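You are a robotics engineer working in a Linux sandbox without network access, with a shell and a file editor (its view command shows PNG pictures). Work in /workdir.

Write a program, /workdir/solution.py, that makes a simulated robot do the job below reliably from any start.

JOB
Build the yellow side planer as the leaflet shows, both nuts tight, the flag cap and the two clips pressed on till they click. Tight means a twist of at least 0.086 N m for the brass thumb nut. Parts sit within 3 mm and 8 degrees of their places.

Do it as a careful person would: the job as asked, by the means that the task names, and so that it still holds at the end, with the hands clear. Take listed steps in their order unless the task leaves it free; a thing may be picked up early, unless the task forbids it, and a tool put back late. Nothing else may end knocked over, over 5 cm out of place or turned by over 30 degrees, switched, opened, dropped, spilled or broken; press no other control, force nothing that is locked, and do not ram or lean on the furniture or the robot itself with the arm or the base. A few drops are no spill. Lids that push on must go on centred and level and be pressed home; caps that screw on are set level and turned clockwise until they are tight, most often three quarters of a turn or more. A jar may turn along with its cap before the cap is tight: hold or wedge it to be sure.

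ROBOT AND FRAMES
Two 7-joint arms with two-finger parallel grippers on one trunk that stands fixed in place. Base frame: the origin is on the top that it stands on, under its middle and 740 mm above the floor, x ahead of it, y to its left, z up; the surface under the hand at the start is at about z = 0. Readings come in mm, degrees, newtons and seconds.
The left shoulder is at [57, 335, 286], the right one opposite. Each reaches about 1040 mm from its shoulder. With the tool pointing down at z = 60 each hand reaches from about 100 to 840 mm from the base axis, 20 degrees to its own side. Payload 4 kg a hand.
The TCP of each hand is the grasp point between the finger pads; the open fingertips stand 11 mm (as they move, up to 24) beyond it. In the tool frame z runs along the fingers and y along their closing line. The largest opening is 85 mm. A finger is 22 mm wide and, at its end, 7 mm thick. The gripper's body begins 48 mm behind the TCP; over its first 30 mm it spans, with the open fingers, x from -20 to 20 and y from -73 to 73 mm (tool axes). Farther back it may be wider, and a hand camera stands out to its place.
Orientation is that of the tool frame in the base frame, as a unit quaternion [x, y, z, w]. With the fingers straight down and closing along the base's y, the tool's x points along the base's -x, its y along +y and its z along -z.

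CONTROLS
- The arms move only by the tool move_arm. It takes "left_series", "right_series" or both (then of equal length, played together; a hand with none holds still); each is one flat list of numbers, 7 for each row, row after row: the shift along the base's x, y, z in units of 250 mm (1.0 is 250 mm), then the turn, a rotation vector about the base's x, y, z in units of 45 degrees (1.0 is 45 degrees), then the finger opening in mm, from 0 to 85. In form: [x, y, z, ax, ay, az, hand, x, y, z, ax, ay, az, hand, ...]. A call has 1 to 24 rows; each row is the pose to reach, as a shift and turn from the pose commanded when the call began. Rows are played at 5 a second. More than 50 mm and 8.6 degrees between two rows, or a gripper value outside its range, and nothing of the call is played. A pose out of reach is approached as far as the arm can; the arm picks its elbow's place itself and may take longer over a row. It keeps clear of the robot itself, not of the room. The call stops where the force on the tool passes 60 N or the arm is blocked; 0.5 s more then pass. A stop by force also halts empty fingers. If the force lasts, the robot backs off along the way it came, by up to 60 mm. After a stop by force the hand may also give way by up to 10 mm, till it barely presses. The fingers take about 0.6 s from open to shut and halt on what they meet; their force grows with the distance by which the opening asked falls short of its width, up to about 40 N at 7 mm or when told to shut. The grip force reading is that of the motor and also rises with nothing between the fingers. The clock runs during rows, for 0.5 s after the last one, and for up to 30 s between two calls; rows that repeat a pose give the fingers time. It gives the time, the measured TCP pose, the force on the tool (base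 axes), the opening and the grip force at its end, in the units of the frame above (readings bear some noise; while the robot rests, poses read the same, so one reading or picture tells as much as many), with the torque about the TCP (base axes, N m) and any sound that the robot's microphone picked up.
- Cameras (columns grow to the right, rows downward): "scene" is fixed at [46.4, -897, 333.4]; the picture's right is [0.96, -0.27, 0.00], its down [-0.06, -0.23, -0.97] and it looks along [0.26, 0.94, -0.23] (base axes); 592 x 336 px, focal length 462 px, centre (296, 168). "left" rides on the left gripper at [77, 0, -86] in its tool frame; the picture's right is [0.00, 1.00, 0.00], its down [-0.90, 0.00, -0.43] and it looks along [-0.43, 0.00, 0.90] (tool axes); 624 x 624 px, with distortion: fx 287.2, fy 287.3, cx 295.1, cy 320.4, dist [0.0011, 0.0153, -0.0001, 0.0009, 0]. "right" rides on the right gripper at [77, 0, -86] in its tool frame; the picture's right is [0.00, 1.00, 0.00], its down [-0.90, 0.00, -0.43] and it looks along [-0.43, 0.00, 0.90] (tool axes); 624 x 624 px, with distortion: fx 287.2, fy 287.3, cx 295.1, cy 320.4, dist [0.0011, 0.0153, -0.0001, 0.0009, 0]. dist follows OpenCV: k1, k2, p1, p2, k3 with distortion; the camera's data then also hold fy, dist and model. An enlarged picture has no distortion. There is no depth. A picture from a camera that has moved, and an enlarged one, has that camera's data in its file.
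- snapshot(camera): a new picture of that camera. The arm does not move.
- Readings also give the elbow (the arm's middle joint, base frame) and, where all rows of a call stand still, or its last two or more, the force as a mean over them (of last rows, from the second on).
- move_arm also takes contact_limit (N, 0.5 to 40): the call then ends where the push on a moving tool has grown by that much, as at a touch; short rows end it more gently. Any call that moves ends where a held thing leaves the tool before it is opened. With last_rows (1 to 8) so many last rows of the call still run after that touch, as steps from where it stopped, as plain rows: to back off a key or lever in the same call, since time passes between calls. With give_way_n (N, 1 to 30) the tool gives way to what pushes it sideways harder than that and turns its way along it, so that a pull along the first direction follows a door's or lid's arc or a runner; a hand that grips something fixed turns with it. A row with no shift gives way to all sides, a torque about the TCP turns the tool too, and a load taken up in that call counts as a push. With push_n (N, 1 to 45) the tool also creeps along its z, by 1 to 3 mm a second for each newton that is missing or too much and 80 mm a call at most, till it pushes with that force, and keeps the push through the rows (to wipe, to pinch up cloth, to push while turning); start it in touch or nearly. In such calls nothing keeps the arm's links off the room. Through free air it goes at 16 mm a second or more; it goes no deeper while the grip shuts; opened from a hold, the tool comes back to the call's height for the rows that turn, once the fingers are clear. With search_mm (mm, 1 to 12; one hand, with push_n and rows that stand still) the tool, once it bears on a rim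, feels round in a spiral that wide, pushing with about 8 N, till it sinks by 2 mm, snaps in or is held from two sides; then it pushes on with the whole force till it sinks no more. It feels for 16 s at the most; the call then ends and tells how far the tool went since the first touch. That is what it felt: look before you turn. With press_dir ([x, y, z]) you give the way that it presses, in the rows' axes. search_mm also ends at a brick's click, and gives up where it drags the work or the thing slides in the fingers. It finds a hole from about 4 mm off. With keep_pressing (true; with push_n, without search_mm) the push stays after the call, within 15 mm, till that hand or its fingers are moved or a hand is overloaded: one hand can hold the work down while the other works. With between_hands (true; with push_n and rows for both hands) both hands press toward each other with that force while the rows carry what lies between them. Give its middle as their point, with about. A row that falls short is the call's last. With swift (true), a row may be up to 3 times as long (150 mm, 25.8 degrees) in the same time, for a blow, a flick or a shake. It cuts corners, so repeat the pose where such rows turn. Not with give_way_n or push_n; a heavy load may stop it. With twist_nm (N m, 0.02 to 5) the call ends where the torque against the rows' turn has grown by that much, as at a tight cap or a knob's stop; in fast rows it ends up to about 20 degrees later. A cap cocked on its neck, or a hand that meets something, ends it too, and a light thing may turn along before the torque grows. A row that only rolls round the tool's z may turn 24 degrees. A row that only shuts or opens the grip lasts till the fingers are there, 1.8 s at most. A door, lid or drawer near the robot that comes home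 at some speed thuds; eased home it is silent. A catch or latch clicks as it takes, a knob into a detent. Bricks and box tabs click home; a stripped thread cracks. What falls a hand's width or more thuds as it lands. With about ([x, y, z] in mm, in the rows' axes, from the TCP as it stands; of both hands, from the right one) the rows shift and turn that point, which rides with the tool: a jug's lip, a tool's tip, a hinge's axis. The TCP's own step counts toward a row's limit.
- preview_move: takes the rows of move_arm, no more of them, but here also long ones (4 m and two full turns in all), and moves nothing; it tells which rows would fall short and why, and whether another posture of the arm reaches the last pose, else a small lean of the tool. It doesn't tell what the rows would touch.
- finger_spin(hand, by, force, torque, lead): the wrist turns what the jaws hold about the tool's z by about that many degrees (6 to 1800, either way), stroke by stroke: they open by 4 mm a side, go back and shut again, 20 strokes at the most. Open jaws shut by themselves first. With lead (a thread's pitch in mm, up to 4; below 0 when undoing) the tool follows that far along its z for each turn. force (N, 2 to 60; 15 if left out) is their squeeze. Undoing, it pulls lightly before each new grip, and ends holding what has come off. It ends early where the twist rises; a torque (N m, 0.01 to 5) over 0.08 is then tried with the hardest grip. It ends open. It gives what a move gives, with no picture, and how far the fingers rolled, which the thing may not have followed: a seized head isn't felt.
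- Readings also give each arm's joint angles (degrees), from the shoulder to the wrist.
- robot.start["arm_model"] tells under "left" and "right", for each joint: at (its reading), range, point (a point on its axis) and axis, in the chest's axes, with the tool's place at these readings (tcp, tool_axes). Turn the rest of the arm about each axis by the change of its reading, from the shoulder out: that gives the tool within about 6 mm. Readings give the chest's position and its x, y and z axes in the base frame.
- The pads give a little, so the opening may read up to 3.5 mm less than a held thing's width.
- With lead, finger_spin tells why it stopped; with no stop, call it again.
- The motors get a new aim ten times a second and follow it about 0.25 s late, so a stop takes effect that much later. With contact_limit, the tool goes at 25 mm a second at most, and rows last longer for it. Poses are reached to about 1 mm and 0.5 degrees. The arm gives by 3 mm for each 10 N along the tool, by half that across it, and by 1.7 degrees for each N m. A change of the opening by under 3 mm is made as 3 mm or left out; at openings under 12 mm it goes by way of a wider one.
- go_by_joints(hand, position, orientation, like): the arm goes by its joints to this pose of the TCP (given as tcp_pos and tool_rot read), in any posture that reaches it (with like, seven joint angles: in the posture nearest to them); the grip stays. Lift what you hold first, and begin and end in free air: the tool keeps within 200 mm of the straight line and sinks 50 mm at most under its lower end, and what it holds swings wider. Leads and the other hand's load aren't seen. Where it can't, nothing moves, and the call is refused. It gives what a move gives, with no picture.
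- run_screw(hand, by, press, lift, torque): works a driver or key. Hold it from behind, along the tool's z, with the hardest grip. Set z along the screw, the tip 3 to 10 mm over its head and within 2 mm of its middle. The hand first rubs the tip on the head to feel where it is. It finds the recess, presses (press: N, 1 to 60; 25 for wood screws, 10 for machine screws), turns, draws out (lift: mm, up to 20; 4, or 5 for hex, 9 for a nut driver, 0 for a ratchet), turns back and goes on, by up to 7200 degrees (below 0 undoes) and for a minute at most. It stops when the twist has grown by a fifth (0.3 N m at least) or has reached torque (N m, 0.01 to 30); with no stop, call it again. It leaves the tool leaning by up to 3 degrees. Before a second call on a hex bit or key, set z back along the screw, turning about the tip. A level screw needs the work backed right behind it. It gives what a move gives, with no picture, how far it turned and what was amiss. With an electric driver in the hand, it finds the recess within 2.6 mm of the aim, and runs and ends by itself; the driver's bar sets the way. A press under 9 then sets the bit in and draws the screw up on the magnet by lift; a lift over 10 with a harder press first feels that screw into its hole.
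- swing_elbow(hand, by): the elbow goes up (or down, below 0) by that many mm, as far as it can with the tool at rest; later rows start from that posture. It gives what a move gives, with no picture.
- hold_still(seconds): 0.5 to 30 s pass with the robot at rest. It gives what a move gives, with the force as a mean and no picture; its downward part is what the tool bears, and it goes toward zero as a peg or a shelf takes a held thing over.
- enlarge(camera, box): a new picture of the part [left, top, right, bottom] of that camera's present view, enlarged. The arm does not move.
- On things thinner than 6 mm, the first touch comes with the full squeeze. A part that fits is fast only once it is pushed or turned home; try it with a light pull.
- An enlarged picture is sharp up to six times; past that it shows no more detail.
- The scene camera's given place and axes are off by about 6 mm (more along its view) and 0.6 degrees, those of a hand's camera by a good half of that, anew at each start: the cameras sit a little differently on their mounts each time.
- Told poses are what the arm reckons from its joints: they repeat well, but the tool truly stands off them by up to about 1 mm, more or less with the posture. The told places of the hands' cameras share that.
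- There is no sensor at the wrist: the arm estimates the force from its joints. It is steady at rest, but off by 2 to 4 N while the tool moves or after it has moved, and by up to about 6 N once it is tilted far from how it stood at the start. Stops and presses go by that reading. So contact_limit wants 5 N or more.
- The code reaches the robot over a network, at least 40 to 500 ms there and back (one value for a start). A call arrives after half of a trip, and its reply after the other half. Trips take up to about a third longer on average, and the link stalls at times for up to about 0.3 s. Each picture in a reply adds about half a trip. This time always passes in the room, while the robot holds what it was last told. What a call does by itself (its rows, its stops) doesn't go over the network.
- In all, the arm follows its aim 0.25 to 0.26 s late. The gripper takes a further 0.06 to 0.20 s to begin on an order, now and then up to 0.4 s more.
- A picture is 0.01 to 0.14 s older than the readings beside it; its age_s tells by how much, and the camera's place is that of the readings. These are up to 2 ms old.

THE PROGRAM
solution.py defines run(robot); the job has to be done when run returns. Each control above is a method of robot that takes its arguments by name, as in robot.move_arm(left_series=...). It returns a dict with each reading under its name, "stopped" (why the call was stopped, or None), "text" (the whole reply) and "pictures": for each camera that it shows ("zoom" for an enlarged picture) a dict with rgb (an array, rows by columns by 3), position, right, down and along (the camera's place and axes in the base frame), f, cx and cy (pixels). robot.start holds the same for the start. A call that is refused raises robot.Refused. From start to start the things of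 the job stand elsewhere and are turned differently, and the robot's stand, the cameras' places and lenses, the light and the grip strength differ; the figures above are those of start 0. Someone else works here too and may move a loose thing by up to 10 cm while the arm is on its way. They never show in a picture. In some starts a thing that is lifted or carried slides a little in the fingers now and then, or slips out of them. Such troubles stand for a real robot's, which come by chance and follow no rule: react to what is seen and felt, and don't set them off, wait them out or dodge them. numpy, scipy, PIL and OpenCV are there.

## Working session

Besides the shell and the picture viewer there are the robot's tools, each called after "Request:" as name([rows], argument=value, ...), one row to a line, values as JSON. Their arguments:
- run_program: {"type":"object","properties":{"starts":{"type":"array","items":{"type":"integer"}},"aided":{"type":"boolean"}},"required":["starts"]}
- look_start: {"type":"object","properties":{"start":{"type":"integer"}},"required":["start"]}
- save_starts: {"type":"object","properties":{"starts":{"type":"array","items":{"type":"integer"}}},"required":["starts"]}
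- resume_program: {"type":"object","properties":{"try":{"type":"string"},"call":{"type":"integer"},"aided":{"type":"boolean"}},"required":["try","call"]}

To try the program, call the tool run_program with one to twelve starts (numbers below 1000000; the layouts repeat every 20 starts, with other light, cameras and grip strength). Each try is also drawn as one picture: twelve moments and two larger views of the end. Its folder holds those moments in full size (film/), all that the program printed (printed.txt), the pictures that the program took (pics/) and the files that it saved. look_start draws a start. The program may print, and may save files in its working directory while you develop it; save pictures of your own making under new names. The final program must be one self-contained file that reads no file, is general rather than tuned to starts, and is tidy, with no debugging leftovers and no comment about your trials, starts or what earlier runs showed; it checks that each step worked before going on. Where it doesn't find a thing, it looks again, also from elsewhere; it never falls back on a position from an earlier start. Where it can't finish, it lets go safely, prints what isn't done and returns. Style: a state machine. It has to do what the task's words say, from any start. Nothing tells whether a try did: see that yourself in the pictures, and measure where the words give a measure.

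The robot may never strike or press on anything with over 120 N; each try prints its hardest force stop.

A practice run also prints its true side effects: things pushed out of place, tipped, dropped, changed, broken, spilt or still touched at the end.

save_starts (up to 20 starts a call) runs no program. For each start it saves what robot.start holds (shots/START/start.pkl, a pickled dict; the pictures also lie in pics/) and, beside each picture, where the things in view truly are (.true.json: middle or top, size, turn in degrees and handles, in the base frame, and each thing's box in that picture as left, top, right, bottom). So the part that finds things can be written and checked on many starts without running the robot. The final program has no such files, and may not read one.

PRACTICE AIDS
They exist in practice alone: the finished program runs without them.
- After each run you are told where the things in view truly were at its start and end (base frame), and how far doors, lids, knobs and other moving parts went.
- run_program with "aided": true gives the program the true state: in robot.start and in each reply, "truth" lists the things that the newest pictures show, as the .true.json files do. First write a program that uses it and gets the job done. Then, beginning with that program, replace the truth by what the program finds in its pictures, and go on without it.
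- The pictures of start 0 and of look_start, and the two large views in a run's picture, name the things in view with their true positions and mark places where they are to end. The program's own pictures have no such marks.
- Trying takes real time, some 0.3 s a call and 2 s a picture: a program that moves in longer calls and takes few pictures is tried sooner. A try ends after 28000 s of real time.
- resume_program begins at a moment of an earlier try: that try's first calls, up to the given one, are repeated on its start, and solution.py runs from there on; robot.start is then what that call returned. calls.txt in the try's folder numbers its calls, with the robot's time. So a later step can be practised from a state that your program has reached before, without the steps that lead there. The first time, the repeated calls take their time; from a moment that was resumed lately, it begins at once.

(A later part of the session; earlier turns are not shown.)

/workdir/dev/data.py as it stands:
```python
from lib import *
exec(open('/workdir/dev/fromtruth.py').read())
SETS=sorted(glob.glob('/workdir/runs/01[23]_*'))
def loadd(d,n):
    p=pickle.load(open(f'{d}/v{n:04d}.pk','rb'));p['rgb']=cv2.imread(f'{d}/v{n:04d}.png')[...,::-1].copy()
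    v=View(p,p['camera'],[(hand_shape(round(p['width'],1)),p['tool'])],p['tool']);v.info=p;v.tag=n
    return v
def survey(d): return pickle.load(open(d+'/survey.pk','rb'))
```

```bash
cd /workdir; cat src/h_see.py; cat /tmp/t4.py; cat dev/t_choose.py; cat dev/build.py; cat /tmp/t3.py
```

```text
# ---------------------------------------------------------------- recognising parts

def covered(view, screens, grown):
    image = np.zeros(view.size[::-1], bool)
    for shape, T in screens:
        image |= view.mask(shape, T, grown)
    return image


def blanks(view, colour):
    """The view's screens, less those on which a part of that colour would show as it lies on them."""
    grounds = [BOARD] + [kind.shape for kind in (HULL, COVER, TOW_ARM, TAIL_BRACKET) if HUES[kind.colour] != HUES[colour]]
    grounds += [FLAG.shape] if colour == CAP.colour else []
    return [(shape, T) for shape, T in view.screens if shape not in grounds]


def look_alikes(kind):
    return [other for other in PARTS if HUES[other.colour] == HUES[kind.colour]]


@dataclass(eq=False)
class Sighting:
    thing: Thing
    support: float      # by the edges
    fill: float         # the share of its silhouette that has its hue
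    seen: float         # the share of its upper half that nothing hides
    worth: float        # against rivals for the same patch

    @property
    def likely(self):
        return self.support > 0.5 and self.seen > 0.4 and self.worth > 1.0

    @property
    def sure(self):
        return self.likely and self.fill > 0.3 and self.seen > 0.6 and self.worth > 1.25

    @property
    def firm(self):
        return self.sure and self.support > 0.6 and self.worth > 1.65


class Patch:
    """What a view shows in one hue, within reach (mm) of a point."""

    SPILL = 0.25        # what a silhouette loses for a pixel of another hue

    def __init__(self, view, kinds, near, reach):
        self.view, self.kinds, self.near, self.reach = view, kinds, near, reach
        self.size = max(kind.painted.size for kind in kinds)
        self.coarse = view.shrunk(view.pixel_size(near) / min(self.size / 45, min(k.painted.size for k in kinds) / 18))
        self.gain = self.coarse.likeness(kinds[0].colour) - self.SPILL
        self.gain[covered(self.coarse, blanks(view, kinds[0].colour), 0.5)] = 0.0

    def laid(self, kind, T, level):
        """The pose with that turn in which the part lies on the level and shows at the patch's point."""
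        T = raised(T, level - kind.shape.lowest(T))
        middle = apply(T, kind.painted.middle)
        return shift(*self.view.at_height(self.view.project(self.near)[0], middle[2]) - middle) @ T

    def align(self, kind, T):
        """How much of the hue the part's silhouette takes in at best, and its pose, shifted level to there."""
        view, middle = self.coarse, apply(T, kind.painted.middle)
        mask = view.mask(kind.painted, T).astype(np.uint8)
        left, top, width, height = cv2.boundingRect(mask)
        if not width:
            return -np.inf, T
        gains = cv2.matchTemplate(self.gain, np.float32(mask[top:top + height, left:left + width]), cv2.TM_CCORR)
        pixels = np.indices(gains.shape)[::-1].transpose(1, 2, 0) - (left, top) + view.project(middle)[0]
        gains[np.linalg.norm(pixels - view.project(self.near)[0], axis=2) * view.pixel_size(self.near) > self.reach] = -np.inf
        best = np.unravel_index(gains.argmax(), gains.shape)
        return float(gains[best]), shift(*view.at_height(pixels[best], middle[2]) - middle) @ T

    def ways_to_lie(self, kind, rest, relief):
        """The few poses, with their gains, in which the part in that rest fits the patch best."""
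        levels = relief.levels(self.near, self.reach + self.size / 2)
        step = min(15, 750 / kind.shape.size)
        yaws = np.arange(0, 360 / kind.symmetry if abs(rest[2, 2]) > 0.5 else 360, step)
        found = []
        for _, T in unlike([self.align(kind, self.laid(kind, turn(EZ, yaw) @ rest, levels[0])) for yaw in yaws]):
            for level in levels:
                way = self.align(kind, self.laid(kind, T, level))
                for by in np.array([1.0, 0.6, 0.3]) * step:
                    rested = relief.settle(kind, way[1], level)
                    way = max((self.align(kind, nudged(rested, np.r_[0, 0, 0, EZ * by * k])) for k in (0, -1, 1)), key=lambda way: way[0])
                found.append(way)
        return unlike(found)

    def judge(self, kind, T, scale, oddness=0.0):
        """The sighting of a part that is fitted to the view's edges from that pose."""
        play = 1 + kind.shape.size / 25
        sigma = (2 * play, 2 * play) + ((1.5, 4, 4) if kind.askew(T) else (0.4, 0.5, 0.5)) + (8,)
        return self.rate(kind, fit_shape(kind.shape, T, [self.view], sigma, play, kind.plain), scale, oddness)

    def rate(self, kind, fit, scale, oddness):
        mask = self.coarse.mask(kind.painted, fit.pose) & (self.gain != 0)
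        gain, area = self.gain[mask].sum(), max(1, mask.sum())
        shade = self.coarse.colours[kind.colour][mask].sum() / max(1.0, gain + self.SPILL * area)
        worth = fit.support + gain / scale + 0.4 * shade - oddness - 0.25 * self.wrong_end(kind, fit.pose)
        paint = apply(fit.pose, kind.painted.skin())
        seen = self.view.sees(paint[paint[:, 2] >= paint[:, 2].mean()]).mean()
        return Sighting(Thing(kind, kind.usual(fit.pose)), fit.support, gain / area + self.SPILL, seen, worth)

    def wrong_end(self, kind, T):
        """From 0 to 1: how clearly the picture shows a bore in the closed end, or none in the open one."""
        facing = unit(self.view.eye - T[:3, 3]) @ T[:3, 2]
        if not kind.bored or abs(facing) < 0.4:
            return 0.0
        rings = [apply(T, ring(0, 0, kind.shape.top if facing > 0 else 0, radius)) for radius in (1.0, 1.8, 2.3, 2.7, 4.7)]
        *middle, around = sample(self.view.tones, self.view.project(rings)[0])[..., 0]
        dark = float(np.clip((np.percentile(around, 20) - np.percentile(middle, 15) - 0.2) / 0.35, 0, 1))       # its floor may be lit
        return dark if facing > 0 else 1 - dark

    def scale(self, kind, T):
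        """The gain of a silhouette that is full of the hue."""
        return (1 - self.SPILL) * max(1, self.coarse.mask(kind.painted, T).sum())

    def recognise(self, relief, guesses=()):
        """The best sighting of a part that lies on the relief, or hangs at the pose of one of the guesses."""
        ways = [(gain, kind, T, 0.03 * rank) for kind in self.kinds for rank, rest in enumerate(kind.rests)
                for gain, T in self.ways_to_lie(kind, rest, relief)]
        most, kind, T, _ = max(ways, key=lambda way: way[0])
        scale = self.scale(kind, T)
        sightings = [self.judge(guess.kind, guess.pose, scale, -0.06) for guess in guesses]
        for gain, kind, T, oddness in ways:
            if gain >= most - 0.3 * scale:
                sighting = self.judge(kind, T, scale, oddness)
                rested = Thing(kind, relief.settle(kind, sighting.thing.pose, kind.shape.lowest(sighting.thing.pose)))
                sighting.worth -= 0.015 * min(20.0, np.linalg.norm(rested.skin - sighting.thing.skin, axis=1).mean())
                sightings.append(sighting)
        return max(sightings, key=lambda sighting: sighting.worth)


class Pair:
    """Patches of one part in views from two places. They tell its depth, so it is found however it leans."""

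    def __init__(self, patches, thing):
        self.patches, self.kind, self.near = patches, thing.kind, apply(thing.pose, thing.kind.painted.middle)
        self.scales = [patch.scale(thing.kind, thing.pose) for patch in patches]

    def align(self, T):
        """The gain of the part in that turn, and its pose, shifted to where its best places in both views meet."""
        total, across, pulls = 0.0, np.zeros((3, 3)), np.zeros(3)
        for patch, scale in zip(self.patches, self.scales):
            gain, aligned = patch.align(self.kind, T)
            point = apply(aligned, self.kind.painted.middle)
            ray = unit(point - patch.view.eye)
            flat = np.eye(3) - 0.999 * np.outer(ray, ray)
            total, across, pulls = total + gain / scale, across + flat, pulls + flat @ point
        return total, shift(*np.linalg.solve(across, pulls) - apply(T, self.kind.painted.middle)) @ T

    def climb(self, T):
        """The pose, near that one, in which the part's silhouettes fit best."""
        for by in np.array([12, 12, 6, 3]) * min(1.0, 70 / self.kind.shape.size):
            middle = shift(*apply(T, self.kind.painted.middle))
            tries = [nudged(middle, np.r_[0, 0, 0, axis]) @ inv(middle) @ T for axis in by * np.r_[np.zeros((1, 3)), np.eye(3), -np.eye(3)]]
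            T = max(map(self.align, tries), key=lambda way: way[0])[1]
        return T

    def judge(self, T, sigma, oddness):
        kind = self.kind
        fit = fit_shape(kind.shape, T, [patch.view for patch in self.patches], sigma, 1 + kind.shape.size / 25, kind.plain)
        sightings = [patch.rate(kind, fit, scale, oddness) for patch, scale in zip(self.patches, self.scales)]
        best = max(sightings, key=lambda sighting: sighting.seen)
        best.worth = np.mean([sighting.worth for sighting in sightings])
        return best

    def recognise(self, guesses):
        """The best sighting, from the guessed poses or, of a small part, from any turn."""
        kind, free = self.kind, (3, 3, 4, 8, 8, 8)
        ups = [point for z in np.linspace(-1, 1, 9) for point in ring(0, 0, np.sin(z * np.pi / 2), np.cos(z * np.pi / 2), int(16.5 - 15 * z * z))]
        turns = [pose(swing(EZ, up)) @ turn(EZ, spin) for up in ups for spin in range(0, 360 // kind.symmetry, 30)]
        ways = [self.align(shift(*self.near) @ T @ shift(*-kind.painted.middle)) for T in turns if kind.shape.size < 90]
        sightings = [self.judge(T, (2, 2, 0.4, 0.5, 0.5, 6), -0.08) for T in guesses if not kind.askew(T)]
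        sightings += [self.judge(start, free, -0.04) for T in guesses for start in (T, self.climb(T))]
        sightings += [self.judge(self.climb(T), free, 0.0) for _, T in unlike([(gain, kind.usual(T)) for gain, T in ways], 6)]
        if kind.symmetry == ROUND:      # its silhouette tells little of how it is turned
            middle = shift(*max(sightings, key=lambda sighting: sighting.worth).thing.middle)
            sightings += [self.judge(middle @ T @ shift(*-kind.shape.middle), free, 0.0) for T in turns]
        return max(sightings, key=lambda sighting: sighting.worth)


def unlike(ways, count=4):
    """The best of some (gain, pose) pairs, leaving out those that are much like a better one."""
    kept = []
    for gain, T in sorted(ways, key=lambda way: -way[0]):
        steps = [step_between(T, other) for _, other in kept]
        if len(kept) < count and all(abs(step[2]) > 4 or np.linalg.norm(step[3:]) > 35 for step in steps):
            kept.append((gain, T))
    return kept
import sys; sys.path.insert(0,'/workdir/dev')
from rp import *
np.set_printoptions(precision=1,suppress=True)
def first_noplan(r,k=0):
    L=loglines(r); i=[i for i,l in enumerate(L) if l.startswith('== NO PLAN')][k]
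    return int(re.match(r'\[CHOOSE #(\d+)',next(l for l in L[i::-1] if l.startswith('[CHOOSE')))[1])
if __name__=='__main__':
  for r in sys.argv[1:]:
    r,_,k=r.partition(':'); n=first_noplan(r,int(k or 0)); job=job_at(r,n,'CHOOSE'); w=job.world; step=w.todo[0]
    for t in [t for t in w.loose if t.kind is step.kind]:
        print(r,n,t.kind.name,t.middle,'rel',apply(inv(w.board),t.middle),'up',t.pose[2,:3],'axis',t.pose[:3,2])
        for P in job.planners[:2]:
          for cr in (False,True):
            G=list(t.kind.grips(t.pose,cr)); ok=[g for g in G if P.pick_cost(t,g)[0]<np.inf]
            st=[g for g in ok[:60] if any(next(P.postures(a,t.pose@g.taking,w.pillars(without=t)),None) is not None for a in job.arms)]
            print('  slack',P.slack,'cramped',cr,len(G),'clear',len(ok),'reach',len(st),'leans',sorted({round(lean(t.pose@g.taking)) for g in st}), 'max room',max([hand_room(w.pillars(without=t),t.pose@g.taking,g.width+5) for g in G],default=None))
# replay Job.choose at run:n, and follow the chain
from rp import *
np.set_printoptions(precision=1,suppress=True)
for r,n in [a.split(':') for a in sys.argv[1:]]:
  job=job_at(r,int(n),'CHOOSE'); print(r,n)
  for hop in range(4):
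    t0=time.time()
    try: st=job.choose()
    except Setback as e: print('  SETBACK',e,f'{time.time()-t0:.0f}s'); break
    p=job.plan; T=p.thing.pose@p.grip.taking
    print('  ',p.thing.kind.name,p.thing.middle,p.arm.name,'slack',job.planner.slack,f'c{p.cost:.1f} lean {lean(T):.0f} w{p.grip.width:.0f}/{p.opening:.0f} g{p.grip.cost:.1f} sound {p.grip.sound} rakes {p.grip.rakes} to',Thing(p.thing.kind,p.goal.pose).middle,'leeway',round(job.planner.leeway(p.arm,p.joints),1),f'{time.time()-t0:.0f}s',flush=True)
    if p.goal.step: break
    job.rakes[job.world.todo[0]]+=p.grip.rakes
    job.world.loose[job.world.loose.index(p.thing)]=Thing(p.thing.kind,p.goal.landing)
import sys,glob
s=''.join(open(f).read() for f in sorted(glob.glob('/workdir/src/*.py')))
for f in sys.argv[1:]: s+='\n'+open(f'/workdir/dev/{f}.py').read()
open('/workdir/solution.py','w').write(s); compile(s,'s','exec'); print(s.count('\n'),'lines')
import glob,re,collections,numpy as np
C=collections.defaultdict(lambda:[0,0]); D=collections.defaultdict(list)
for f in sorted(glob.glob('/workdir/runs/03[5-9]*/log.txt')+glob.glob('/workdir/runs/04[058]*/log.txt')):
    L=open(f).read().split('\n'); kind=None
    for i,l in enumerate(L):
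        m=re.match(r'== ([a-z ]+)\[([^\]]*)\].* lean (\d+).* g(\S+)',l)
        if m: kind=m[1].strip(); ln=int(m[3]); z=float(m[2].split()[2]); g=m[4]
        if l.startswith('[GRASP') and 'foam' in kind:
            blk=L[i+1:i+9]; j=[k for k,x in enumerate(blk) if 'feel#' in x]
            if not j: continue
            m=re.search(r' ([lr])  p\[([^\]]*)\].* w(\S+) g(\S+)',blk[j[0]+1]); m0=re.search(r' p\[([^\]]*)\]',blk[j[0]-1])
            if not m or not m0: continue
            rest=[]
            for x in L[i+1:]:
                if x.startswith('[INSERT') or x.startswith('[RECOVER') or x.startswith('[SET_A'): break
                rest.append(x)
            slip=any('left the tool' in x or 'slipped' in x or 'did not shut' in x for x in rest)
            depth=z+9-(float(m0[1].split()[2])-21*np.cos(np.radians(ln)))
            key=(kind[:5],int(round(depth/3)*3)); C[key][0]+=1; C[key][1]+=slip
            if slip: D[f.split('/')[-2]].append((kind[:1],round(depth),float(m[3]),float(m[4]),'lift' if any(x.startswith('GRASP') for x in rest) else 'carry'))
for k in sorted(C): print(k,C[k])
for k in D: print(k,D[k])
```

```bash
cd /workdir; python3 /tmp/t3.py; cat dev/rp.py; cat dev/ed.py
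```

```text
('long ', 6) [71, 19]
('long ', 9) [2, 1]
('short', 3) [2, 0]
('short', 6) [81, 19]
038_start141 [('l', 8, 42.6, 9.0, 'carry'), ('s', 6, 39.9, 3.7, 'carry')]
038_start144 [('l', 6, 41.6, 6.9, 'carry')]
038_start172 [('l', 6, 40.9, 7.3, 'lift'), ('l', 6, 42.5, 5.0, 'lift')]
039_start145 [('l', 5, 40.8, 7.1, 'lift'), ('l', 5, 35.4, 18.0, 'lift')]
039_start153 [('l', 6, 41.1, 3.5, 'carry')]
040_start200 [('l', 6, 40.3, 0.1, 'lift')]
040_start203 [('l', 5, 47.6, 1.5, 'carry'), ('s', 5, 40.5, 5.1, 'lift')]
040_start205 [('l', 6, 41.2, 4.5, 'carry'), ('s', 6, 40.0, 6.6, 'lift')]
040_start206 [('s', 5, 42.2, 11.4, 'lift')]
040_start207 [('l', 5, 41.7, 3.3, 'carry')]
040_start210 [('l', 6, 36.8, 27.0, 'lift'), ('s', 5, 39.7, 5.7, 'lift')]
045_start212 [('l', 6, 42.0, 5.4, 'carry'), ('s', 6, 33.6, 13.4, 'lift')]
045_start213 [('l', 5, 45.6, 0.0, 'lift')]
045_start214 [('l', 5, 41.2, 3.3, 'lift')]
045_start217 [('s', 6, 41.4, 3.2, 'lift')]
045_start222 [('s', 6, 40.8, 10.7, 'lift')]
048_start224 [('l', 6, 35.8, 17.7, 'lift'), ('l', 6, 41.6, 3.4, 'lift'), ('l', 6, 41.6, 10.6, 'lift'), ('s', 5, 41.3, 8.5, 'lift'), ('s', 5, 40.0, 5.4, 'lift'), ('s', 6, 41.6, 3.7, 'carry')]
048_start229 [('l', 6, 44.5, 12.3, 'carry'), ('s', 6, 42.2, 3.5, 'carry')]
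048_start231 [('l', 6, 33.6, 13.0, 'lift')]
048_start234 [('s', 5, 41.3, 3.4, 'lift')]
048_start235 [('s', 6, 41.6, 3.7, 'lift'), ('s', 6, 41.6, 3.6, 'lift'), ('s', 6, 41.6, 3.6, 'lift'), ('s', 6, 41.6, 3.9, 'lift'), ('s', 6, 41.6, 3.8, 'lift'), ('s', 6, 41.6, 3.5, 'lift')]
# offline replay of saved states and views
from data import *
import time,types,re
_src=open('/workdir/dev/dbg2.py').read(); _KS=PARTS+[HULL]; DBG={}
exec(_src[_src.index('def _load'):_src.index('def _stated')])
def rundir(r): return glob.glob(f'/workdir/runs/{r}')[0]
def setarm(arm,tool,joints,width):
    R=arm.link.readings; R[arm.name+'_tcp_pos']=tool[:3,3]-arm.offset; R[arm.name+'_tool_rot']=Rotation.from_matrix(tool[:3,:3]).as_quat()
    R[arm.name+'_joint angles']=joints; R[arm.name+'_grip_width']=width
def job_at(r,n,state='*'):
    d=rundir(r); s0=pickle.load(open(d+'/start0.pk','rb'))
    for h in ('left','right'): s0.update({h+'_tcp_pos':[0,0,0],h+'_tool_rot':[0,1,0,0],h+'_grip_width':85,h+'_joint angles':[0]*7,h+'_finger_force':30})
    job=Job(types.SimpleNamespace(start=s0)); f=[f for f in sorted(glob.glob(f'{d}/s[0-9]*_{state}.pk'),key=os.path.getmtime) if int(f.split('/')[-1][1:5])<=n][-1]
    job.state=_load(job,pickle.load(open(f,'rb'))); job.dir=d
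    return job
def use_view(job,n):
    v=loadd(job.dir,n); v.wood=v.info['wood']; arm=job.arms[v.info['arm']=='right']; setarm(arm,v.tool,v.info['joints'],v.info['width'])
    base=list(v.screens)
    def look(*a,**k): v.screens=list(base); return v
    arm.look=look; return arm,v
def loglines(r): return open(rundir(r)+'/log.txt').read().split('\n')
def sub(f,a,b):
    f='/workdir/'+f;s=open(f).read(); assert s.count(a)==1,(f,a,s.count(a)); open(f,'w').write(s.replace(a,b))
def between(f,a,b,new):
    """replace from the start of a up to (not including) b"""
    f='/workdir/'+f;s=open(f).read(); assert s.count(a)==1,(f,a,s.count(a)); i=s.index(a);j=s.index(b,i+len(a)) if b else len(s); open(f,'w').write(s[:i]+new+s[j:])
```

```bash
cd /workdir; cat src/d_arm.py; sed -n 1,30p src/a_geom.py
```

```text
# ---------------------------------------------------------------- the arms

class Setback(Exception):
    """A move did not go as planned; the step has to be taken up anew."""


class Refusal(Setback):
    """The robot did not take a call."""


class Shortfall(Setback):
    """An arm did not reach as far as it was told to."""


class Chain:
    """An arm's kinematics."""

    SWIVELS = (0, -35, 35, -70, 70)

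    def __init__(self, model, chest):
        self.limits = np.array(model["range"])
        self.axes, self.points = unit(model["axis"]), np.array(model["point"]) + chest
        self.home = pose(np.array(model["tool_axes"]).T, np.array(model["tcp"]) + chest)
        self.home, self.points, self.axes = self.forward(-np.array(model["at"]))
        self.signs = np.sign(self.axes.sum(axis=1))
        self.shoulder = np.r_[self.points[0, :2], self.points[1, 2]]
        self.wrist = apply(inv(self.home), self.points[5])

    def forward(self, joints):
        """The tool's pose, and a point on each joint's axis with its direction."""
        rot, at, points, axes = np.eye(3), np.zeros(3), np.empty((7, 3)), np.empty((7, 3))
        for k, (point, axis) in enumerate(zip(self.points, self.axes)):
            points[k], axes[k] = rot @ point + at, rot @ axis
            rot = rot @ rotation(axis * joints[k])
            at = points[k] - rot @ point
        return pose(rot, at) @ self.home, points, axes

    def follow(self, joints, goal, rounds=2):
        """The joints after a short step to the goal, made with the least joint motion."""
        for _ in range(rounds):
            tool, points, axes = self.forward(joints)
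            slope = np.r_[np.radians(np.cross(axes, tool[:3, 3] - points)).T, axes.T]
            joints = joints + slope.T @ np.linalg.solve(slope @ slope.T + 1e-4 * np.eye(6), step_between(tool, goal))
        return joints

    def spare(self, joints):
        return np.minimum(joints - self.limits[:, 0], self.limits[:, 1] - joints)

    def strain(self, joints):
        """Grows toward the joints' limits, and is infinite close to them."""
        spare = self.spare(joints)
        if spare.min() < 3.0:
            return np.inf
        return float(np.sum(np.clip(1 - spare / (30, 20, 30, 12, 40, 15, 25), 0, 1) ** 2)
                     + 0.3 * (joints[2] / 70) ** 2 + 0.3 * (joints[4] / 90) ** 2)

    def postures(self, goal):
        """Rough joint angles that reach the goal with the elbow up, the easiest first."""
        upper, fore = np.diff(self.points[[1, 3, 5], 2])
        x, y, z = apply(goal, self.wrist) - self.shoulder
        bend = (x * x + y * y + z * z - upper ** 2 - fore ** 2) / (2 * upper * fore)
        found = []
        for swivel in np.radians(self.SWIVELS) if abs(bend) < 0.95 else ():
            out = fore * np.sqrt(1 - bend ** 2)
            if x * x + y * y <= (out * np.sin(swivel)) ** 2:
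                continue
            ahead = np.sqrt(x * x + y * y - (out * np.sin(swivel)) ** 2)
            arm = np.degrees([np.arctan2(y, x) - np.arctan2(out * np.sin(swivel), ahead),
                              np.arctan2(ahead, z) - np.arctan2(out * np.cos(swivel), upper + fore * bend),
                              swivel, np.arccos(bend)])
            rest = functools.reduce(np.matmul, [rotation(axis * a) for axis, a in zip((EZ, EY, EZ, EY), arm)]).T
            rest = rest @ goal[:3, :3] @ self.home[:3, :3].T
            for s in (1, -1):
                wrist = np.degrees([np.arctan2(s * rest[1, 2], s * rest[0, 2]), s * np.arccos(np.clip(rest[2, 2], -1, 1)),
                                    np.arctan2(s * rest[2, 1], -s * rest[2, 0])])
                joints = np.r_[arm, wrist] * self.signs
                found.append((self.strain(joints), joints))
        return sorted((entry for entry in found if entry[0] < np.inf), key=lambda entry: entry[0])

    def bones(self, joints):
        """Centres of balls that fill the arm: six for the upper arm, then the forearm, the wrist and the links' overhangs."""
        tool, points, _ = self.forward(joints)
        shoulder, elbow, wrist = points[[1, 3, 5]]
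        return np.vstack([np.linspace(shoulder, elbow, 6), np.linspace(elbow, wrist, 6)[1:],
                          np.linspace(wrist, apply(tool, (0, 0, -170)), 4)[1:],
                          elbow + 25 * unit(elbow - shoulder), wrist + 35 * unit(wrist - elbow)])


def line(start, goal, step, turn_step):
    """Poses from the start (left out) to the goal."""
    change = step_between(start, goal)
    count = int(max(np.linalg.norm(change[:3]) / step, np.linalg.norm(change[3:]) / turn_step) + 0.999) or 1
    return [nudged(start, change * k / count) for k in range(1, count + 1)]


class Link:
    """The robot, its newest readings, and whether it has lately heard a part snap home."""

    def __init__(self, robot):
        self.robot = robot
        self.readings = robot.start
        self.snapped = False

    def call(self, control, **arguments):
        try:
            reply = getattr(self.robot, control)(**arguments)
        except self.robot.Refused as refusal:
            raise Refusal(f"{control} was refused: {refusal}") from refusal
        if "left_tcp_pos" in reply:
            self.readings = reply
        self.snapped |= any(sound in str(reply.get("heard")) for sound in ("snap", "click"))
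        return reply


class Arm:
    """One arm with its hand and camera. Poses are in the frame that both arms share."""

    PITCH = np.radians(25.5)
    NOMINAL_MOUNT = pose(np.c_[EY, (-np.cos(PITCH), 0, -np.sin(PITCH)), (-np.sin(PITCH), 0, np.cos(PITCH))], (77, 0, -86))

    def __init__(self, link, name):
        start = link.robot.start
        self.link = link
        self.name = name
        self.chain = Chain(start["arm_model"][name], np.array(start["chest position"]))
        self.lens = start["pictures"][name]
        self.mount = self.NOMINAL_MOUNT
        self.wood = USUAL_WOOD              # how its camera shows the board
        self.offset = np.zeros(3)           # from what this arm tells to the shared frame
        self.aim = self.tool                # the pose last commanded
        self.opening = min(85.0, self.width)

    def reading(self, what):
        return np.array(self.link.readings[f"{self.name}_{what}"], float)

    @property
    def tool(self):
        return pose(Rotation.from_quat(self.reading("tool_rot")).as_matrix(), self.reading("tcp_pos") + self.offset)

    @property
    def joints(self):
        return self.reading("joint angles")

    @property
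    def width(self):
        return float(self.reading("grip_width"))

    def play(self, poses, openings=None, **options):
        """Runs through the poses, one for each row. Returns the last reply; a stop ends the run."""
        openings = [self.opening] * len(poses) if openings is None else openings
        for first in range(0, len(poses), 24):
            chunk, widths = poses[first:first + 24], openings[first:first + 24]
            rows = [np.r_[step_between(self.aim, goal) / (250, 250, 250, 45, 45, 45), width] for goal, width in zip(chunk, widths)]
            reply = self.link.call("move_arm", **{f"{self.name}_series": np.ravel(rows).tolist()}, **options)
            self.aim, self.opening = chunk[-1], widths[-1]
            if reply["stopped"] or options.keys() & {"push_n", "give_way_n"} or "out of reach" in reply["text"]:
                self.aim = self.tool
            if reply["stopped"]:
                break
        return reply

    def move(self, *goals, step=30.0):
        """Goes through the goals in straight lines, in free air."""
        poses = [self.aim]
        for goal in goals:
            poses += line(poses[-1], goal, step, 6.0)
        self.follow(poses[1:])

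    def follow(self, poses):
        """Runs through the poses, in free air."""
        self.check(poses[-1], self.play(poses))

    def feel(self, goal, force, step=3.0):
        """Goes straight toward the goal till it meets that force. Tells whether it did."""
        start, change = self.aim, step_between(self.aim, goal)
        reply = self.play(line(start, goal, step, 2.0), contact_limit=force)
        if "on the row's line" in reply["text"]:
            self.aim = nudged(start, change * (step_between(start, self.tool)[:3] @ change[:3]) / (change[:3] @ change[:3]))
        return bool(reply["stopped"])

    def search(self):
        """Feels round, from a rim that a held part bears on, till the part sinks."""
        if not self.play([self.aim], push_n=12, search_mm=4, press_dir=[0, 0, -1])["stopped"]:
            self.go_by_joints(self.tool, self.joints)       # takes the load off

    def stir(self, force):
        """Moves in a small level circle, bearing down a little, so that a held part slips off an edge."""
        start = self.aim
        self.play([shift(*point) @ start for point in np.vstack([ring(0, 0, -1, 1.6, 12), -EZ])], contact_limit=force)
        self.play([start])

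    def set_opening(self, opening):
        self.play([self.aim], [float(np.clip(opening, 0, 85))])

    def go_by_joints(self, goal, joints):
        """Goes to the goal in that posture. Where that is refused it goes by halves, and may end close by."""
        share = 1.0
        for _ in range(14):
            between = self.joints + share * (joints - self.joints)
            tool = goal if share == 1 else self.chain.forward(between)[0]
            try:
                reply = self.link.call("go_by_joints", hand=self.name, position=(tool[:3, 3] - self.offset).tolist(),
                                       orientation=Rotation.from_matrix(tool[:3, :3]).as_quat().tolist(), like=between.tolist())
            except Refusal:
                if np.abs(joints - self.joints).max() < 12:
                    return
                share /= 2
                continue
            self.aim = tool
            self.check(tool, reply)
            if share == 1:
                return
            share = 1.0
        raise Setback(f"the {self.name} arm finds no way")

    def check(self, goal, reply):
        miss = step_between(self.tool, goal)
        if reply["stopped"]:
            self.aim = self.tool
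            raise Setback(f"the {self.name} arm was stopped: {reply['stopped']}")
        if np.linalg.norm(miss[:3]) > 6 or np.linalg.norm(miss[3:]) > 3:
            self.aim = self.tool
            raise Shortfall(f"the {self.name} arm fell short")

    def look(self, points=None, border=6.0):
        """A view that takes in the points with a border (mm), or all that the camera sees."""
        size = self.lens["rgb"].shape[0]
        middle, half = np.full(2, size / 2), size / 2
        if points is not None:
            pixels, depth = View(self.lens, self.tool @ self.mount).project(points)
            low, high = np.clip([pixels.min(axis=0), pixels.max(axis=0)], 0, size)
            half = np.clip((high - low).max() / 2 + border * self.lens["f"] / np.median(depth), size / 12, size / 2)
            middle = np.clip((low + high) / 2, half, size - half)
        window = [int(round(v)) for v in np.r_[middle - half, middle + half]]
        picture = self.link.call("enlarge", camera=self.name, box=window)["pictures"]["zoom"]
        u, _, vt = np.linalg.svd(np.c_[picture["right"], picture["down"], picture["along"]])
        tool = pose(u @ vt @ self.NOMINAL_MOUNT[:3, :3].T, self.tool[:3, 3])
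        return View(picture, tool @ self.mount, [(hand_shape(round(self.width, 1)), tool)], tool, self.wood)
"""Builds the side planer in the leaflet's order: slugs, floats, cover, tow arm and tail bracket, nuts, flag, cap, clips.

The program is a state machine (see State and Job, at the end). It finds the hull and the loose parts by fitting their
shapes to the hand cameras' pictures, and then takes each part through

    CHOOSE -> APPROACH -> GRASP -> CARRY -> INSERT -> (SCREW, or PRESS and PUSH) -> RELEASE,

checking each of these by sight, force or sound. A part that lies awkwardly is first slid clear (RAKE) or laid down
elsewhere to be taken anew (SET_ASIDE). A failed check leads to RECOVER and a new SURVEY; too many of them lead to FINISH.
"""
import collections
import contextlib
import enum
import functools
import heapq
import itertools
from dataclasses import dataclass

import cv2
import numpy as np
from scipy.spatial import ConvexHull, QhullError
from scipy.spatial.distance import cdist
from scipy.spatial.transform import Rotation

EX, EY, EZ = np.eye(3)


# ---------------------------------------------------------------- poses (4 x 4, mm and degrees)

def unit(v):
```

```bash
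cd /workdir; grep -n "== short foam" runs/048_start235/log.txt | cut -c1-220; n=$(grep -n "== short foam" runs/048_start235/log.txt | head -1 | cut -d: -f1); sed -n "$n,+60p" runs/048_start235/log.txt | cut -c1-230
```

```text
570:== short foam[268.9 339.2  27. ] up[0. 0. 1.] l c1.3 lean 10/10 w49/61 g0.4   2s
603:== short foam[269.8 338.4  27. ] up[-0.  0.  1.] l c1.4 lean 10/10 w49/61 g0.4   2s
635:== short foam[271.4 337.6  27.1] up[0. 0. 1.] l c1.6 lean 10/10 w49/61 g0.4   2s
666:== short foam[272.  336.8  27.1] up[0. 0. 1.] l c2.0 lean 10/10 w49/61 g0.4   3s
696:== short foam[272.8 338.1  27.1] up[-0.  0.  1.] l c1.8 lean 20/20 w49/61 g0.4   2s
727:== short foam[275.2 337.7  27.1] up[0. 0. 1.] l c1.8 lean 20/20 w49/61 g0.4   2s
759:== short foam[274.2 337.2  27.1] up[-0.  0.  1.] l c1.9 lean 20/20 w49/61 g0.4   3s
== short foam[268.9 339.2  27. ] up[0. 0. 1.] l c1.3 lean 10/10 w49/61 g0.4   2s
[APPROACH #441 t1189]
  #442 t1192 move_a1 l  p[342.  431.9 524.6] F[-2.4 -0.6  0.3] M[-0.13, -0.46, 0.16] w61.2 g0.1  
  #443 t1193 move_a3 r  p[343.4 -21.  216.6] F[-2.4  2.2  0. ] M[-0.44, -0.38, 0.19] w56.8 g0.1  
  #444 t1198 go_by_ r  p[ 254.4 -558.9  525.4] F[-1.4  1.2 -1.7] M[-0.12, -0.29, 0.13] w56.8 g0.0 dq[ 2.   0.   1.6 -0.3  0.2  0.3 -0.5] 
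  #445 t1201 go_by_ l  p[280.6 338.8 215.7] F[-1.6  0.2  0.4] M[-0.08, -0.28, 0.1] w61.2 g0.2 dq[-6.5 -0.  -6.9 -0.1  0.4  0.2 -0.7] 
  #446 t1203 move_a5 l  p[281.3 339.2 105.7] F[-1.8  0.4  1.8] M[0.04, -0.14, 0.09] w61.2 g0.0  
   confirm#447 short foam[268.7 340.1  27.2] up[0. 0. 1.] s0.91 f0.96 v1.00 w2.32 d[-0.3  0.8  0.2 -0.3  0.3  0.1]
[GRASP #447 t1203]
  #448 t1204 move_a1 l  p[281.2 340.   95.7] F[-2.4  1.5  0.9] M[-0.44, -0.34, 0.12] w61.2 g0.1  
  #449 t1206 move_a9 l {'contact_limit': 10.0} p[281.3 340.4  50.7] F[-2.8 -1.4  0.7] M[0.06, -0.52, 0.31] w61.2 g0.1  
   feel#449 free d[-0.1  0.5 -0.2  0.   0.2 -0.3] F[-2.8 -1.4  0.7]
  #450 t1208 move_a1 l  p[281.  339.7  51.4] F[-2.8  0.2  4. ] M[-0.2, -0.49, 0.32] w41.6 g3.7  
  #451 t1209 move_a4 l  p[280.6 339.8  75.7] F[-1.6  0.5  0.9] M[-0.21, -0.24, 0.07] w39.5 g0.0  stopped in row 4 (left hand): the held thing left the tool; the commanded pose is now the measured one
GRASP: the left arm was stopped: stopped in row 4 (left hand): the held thing left the tool; the commanded pose is now the measured one
[RECOVER #451 t1209]
  #452 t1210 move_a1 l  p[280.7 339.7  75.8] F[-2.6 -0.1  0.9] M[-0.18, -0.51, 0.09] w57.6 g0.1  
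[SURVEY #452 t1210]
  #453 t1212 move_a4 l  p[280.6 339.3 216.3] F[-1.2  0.2 -0.8] M[-0.2, -0.13, -0.07] w57.6 g0.1  
  #454 t1219 go_by_ l  p[284.1 150.3 394.9] F[-2.1  0.2 -0.1] M[-0.05, -0.34, -0.24] w57.6 g0.1 dq[-6.6  0.2 -6.3 -0.3 -0.3  0.3  0.6] 
  #455 t1221 move_a2 l  p[284.1 150.4 394.9] F[-2.2  0.1  0. ] M[-0.05, -0.33, -0.23] w85.1 g0.0  
   base#456 d[-0.1 -0.4  0.8 -0.1 -0.   0.2] s0.96/0.96 n512
   id#458 cover[454.5 254.   33.4] up[ 0. -0.  1.] s0.98 f1.00 v1.00 w2.20 0.8s
   id#459 short foam[269.8 338.4  27. ] up[-0.  0.  1.] s0.94 f0.92 v1.00 w2.26 0.4s
   id#460 thumb nut[ 393.4 -186.6   32.3] up[ 0.  0. -1.] s0.49 f0.78 v1.00 w1.56 UNSURE 0.9s
   id#461 thumb nut[491.1 -87.9  24.3] up[0. 0. 1.] s0.79 f0.87 v1.00 w2.01 1.0s
   id#462 tow arm[ 414.3 -149.4   47.4] up[0. 0. 1.] s0.93 f0.74 v1.00 w1.94 2.8s
   id#463 flag cap[177.7 -78.4   6.7] up[-1.  0. -0.] s0.78 f0.76 v1.00 w1.66 2.2s
  #464 t1238 go_by_ l  p[342.3 432.1 525.1] F[-3.  -0.3  0.4] M[-0.14, -0.46, -0.23] w85.1 g0.0 dq[ 0.3  0.1  0.4 -0.3  0.   0.3 -0.1] 
  #465 t1246 go_by_ r  p[ 285.2 -280.2  395.6] F[-1.9  0.9 -1.2] M[-0.26, -0.39, 0.08] w56.8 g0.0 dq[-1.3  0.2 -0.8 -0.2 -0.3  0.1  0.6] 
  #466 t1248 move_a2 r  p[ 285.2 -280.3  395.6] F[-1.7  0.9 -1.2] M[-0.26, -0.37, 0.08] w84.7 g0.1  
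   surveyed; missing {} clutter 1
[CHOOSE #467 t1248]
== short foam[269.8 338.4  27. ] up[-0.  0.  1.] l c1.4 lean 10/10 w49/61 g0.4   2s
[APPROACH #467 t1248]
  #468 t1251 move_a1 l  p[342.3 432.1 525. ] F[-2.9 -0.3  0.5] M[-0.13, -0.45, -0.22] w61.2 g0.1  
  #469 t1259 go_by_ r  p[ 254.6 -559.7  524.9] F[-1.8  0.5 -0.9] M[-0.12, -0.32, 0.33] w84.7 g0.1 dq[ 2.4  0.2  1.7 -0.5  0.5  0.4 -0.7] 
  #470 t1269 go_by_ l  p[282.  338.8 197.9] F[-0.6 -0.5  1.1] M[0.02, -0.34, 0.11] w61.2 g0.0 dq[-4.4 -0.8 -5.  -0.1  0.7  0.1 -0.9] 
  #471 t1270 move_a5 l  p[282.2 338.  105.6] F[-2.8  0.7  1.5] M[-0.37, -0.51, 0.18] w61.2 g0.1  
   confirm#472 short foam[271.  338.7  27. ] up[0. 0. 1.] s0.98 f0.95 v1.00 w2.37 d[ 1.3  0.3 -0.  -0.1 -0.4  0.3]
[GRASP #472 t1270]
  #473 t1272 move_a1 l  p[283.3 338.3  95.7] F[-2.2  0.9  1.5] M[-0.33, -0.35, 0.12] w61.2 g0.0  
  #474 t1274 move_a9 l {'contact_limit': 10.0} p[282.9 338.7  50.9] F[-1.1  0.5  1.2] M[-0.14, -0.35, 0.26] w61.2 g0.0  
   feel#474 free d[-0.4 -0.   0.1 -0.2  0.   0.2] F[-1.1  0.5  1.2]
  #475 t1275 move_a1 l  p[283.1 338.7  51.8] F[-0.8  0.3  3.5] M[-0.2, -0.29, 0.22] w41.6 g3.6  
  #476 t1276 move_a4 l  p[283.5 338.7  75.6] F[-2.5  0.1 -0.5] M[-0.19, -0.28, -0.09] w40.5 g0.1  stopped in row 4 (left hand): the held thing left the tool; the commanded pose is now the measured one
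GRASP: the left arm was stopped: stopped in row 4 (left hand): the held thing left the tool; the commanded pose is now the measured one
[RECOVER #476 t1276]
  #477 t1277 move_a1 l  p[283.5 338.7  75.5] F[-2.7  0.3 -0.4] M[-0.21, -0.31, -0.05] w57.6 g0.1  
[SURVEY #477 t1277]
  #478 t1279 move_a4 l  p[283.2 338.4 215.8] F[0.2 1.3 0.1] M[-0.11, 0.11, -0.18] w57.6 g0.0  
  #479 t1296 go_by_ l  p[284.3 150.5 394.9] F[-1.1  1.4  1.5] M[-0.26, -0.15, 0.05] w57.6 g0.0 dq[ 2.5 -0.1  2.1  0.   0.2  0.2 -0.3] 
  #480 t1297 move_a2 l  p[284.3 150.5 394.8] F[-1.1  1.3  1.5] M[-0.24, -0.17, 0.03] w85.1 g0.1  
   base#481 d[ 0.2 -0.4  0.9 -0.  -0.1  0.2] s0.95/0.95 n476
   id#483 cover[454.8 254.   33.4] up[ 0. -0.  1.] s0.97 f0.98 v1.00 w2.18 0.7s
   id#484 short foam[271.4 337.6  27.1] up[0. 0. 1.] s0.94 f0.96 v1.00 w2.23 0.4s
   id#485 thumb nut[ 393.9 -186.5   32.2] up[-0.  0. -1.] s0.49 f0.78 v1.00 w1.56 UNSURE 0.7s
   id#486 thumb nut[491.5 -87.9  24.3] up[0. 0. 1.] s0.75 f0.87 v1.00 w1.98 0.8s
   id#487 tow arm[ 414.7 -149.4   47.4] up[0. 0. 1.] s0.94 f0.77 v1.00 w1.99 2.2s
   id#488 flag cap[177.9 -78.8   6.9] up[-1. -0. -0.] s0.75 f0.74 v1.00 w1.62 1.8s
  #489 t1313 go_by_ l  p[342.2 431.5 524.5] F[-2.1  0.2  1.5] M[-0.33, -0.18, -0.08] w85.1 g0.0 dq[ 2.6 -0.1  1.8 -0.1  0.7  0.2 -0.6] 
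```

```bash
cd /workdir; grep -n "HUES" -A8 src/c_fit.py | head -70; python3 /tmp/t4.py 048_start230 048_start234
```

```text
20:HUES = {colour: (colour,) for colour in TONES} | {      # the tones that count for a colour
21-    "grey": ("grey", "black"), "black": ("grey", "black"),
22-    "yellow": ("yellow", "glossy yellow", "brass"), "orange": ("orange", "glossy orange")}
23-USUAL_WOOD = np.array([4.9, 0.24, -0.38])
24-EDGE_FLOOR = 0.012      # the contrast from which a step in a picture counts as an edge
25-EDGE_DOUBT = 4.0        # neighbouring edge points err together, so each counts for less
26-
27-
28-class View:
--
72:        return sum(self.colours[tone] for tone in HUES[colour])
73-
74-    @property
75-    def eye(self):
76-        return self.camera[:3, 3]
77-
78-    def project(self, points):
79-        local = (np.asarray(points, float) - self.eye) @ self.camera[:3, :3]
80-        depth = np.maximum(local[..., 2], 1.0)
048_start230 609 thumb nut [274.5 -87.9  24.3] rel [-55.4 -96.9   6.3] up [0. 0. 1.] axis [-0. -0.  1.]
  slack 0 cramped False 1296 clear 0 reach 0 leans [] max room -0.14296484356764694
  slack 0 cramped True 6480 clear 0 reach 0 leans [] max room -0.14296484356764694
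  slack 1 cramped False 1296 clear 0 reach 0 leans [] max room -0.14296484356764694
  slack 1 cramped True 6480 clear 0 reach 0 leans [] max room -0.14296484356764694
048_start234 828 thumb nut [385.6 -71.8  24.2] rel [ 55.2 -31.7   6.2] up [0. 0. 1.] axis [-0. -0.  1.]
  slack 0 cramped False 1296 clear 0 reach 0 leans [] max room -2.4802195423030637
  slack 0 cramped True 6480 clear 0 reach 0 leans [] max room -0.6409282432294277
  slack 1 cramped False 1296 clear 0 reach 0 leans [] max room -2.4802195423030637
  slack 1 cramped True 6480 clear 0 reach 0 leans [] max room -0.6409282432294277
```

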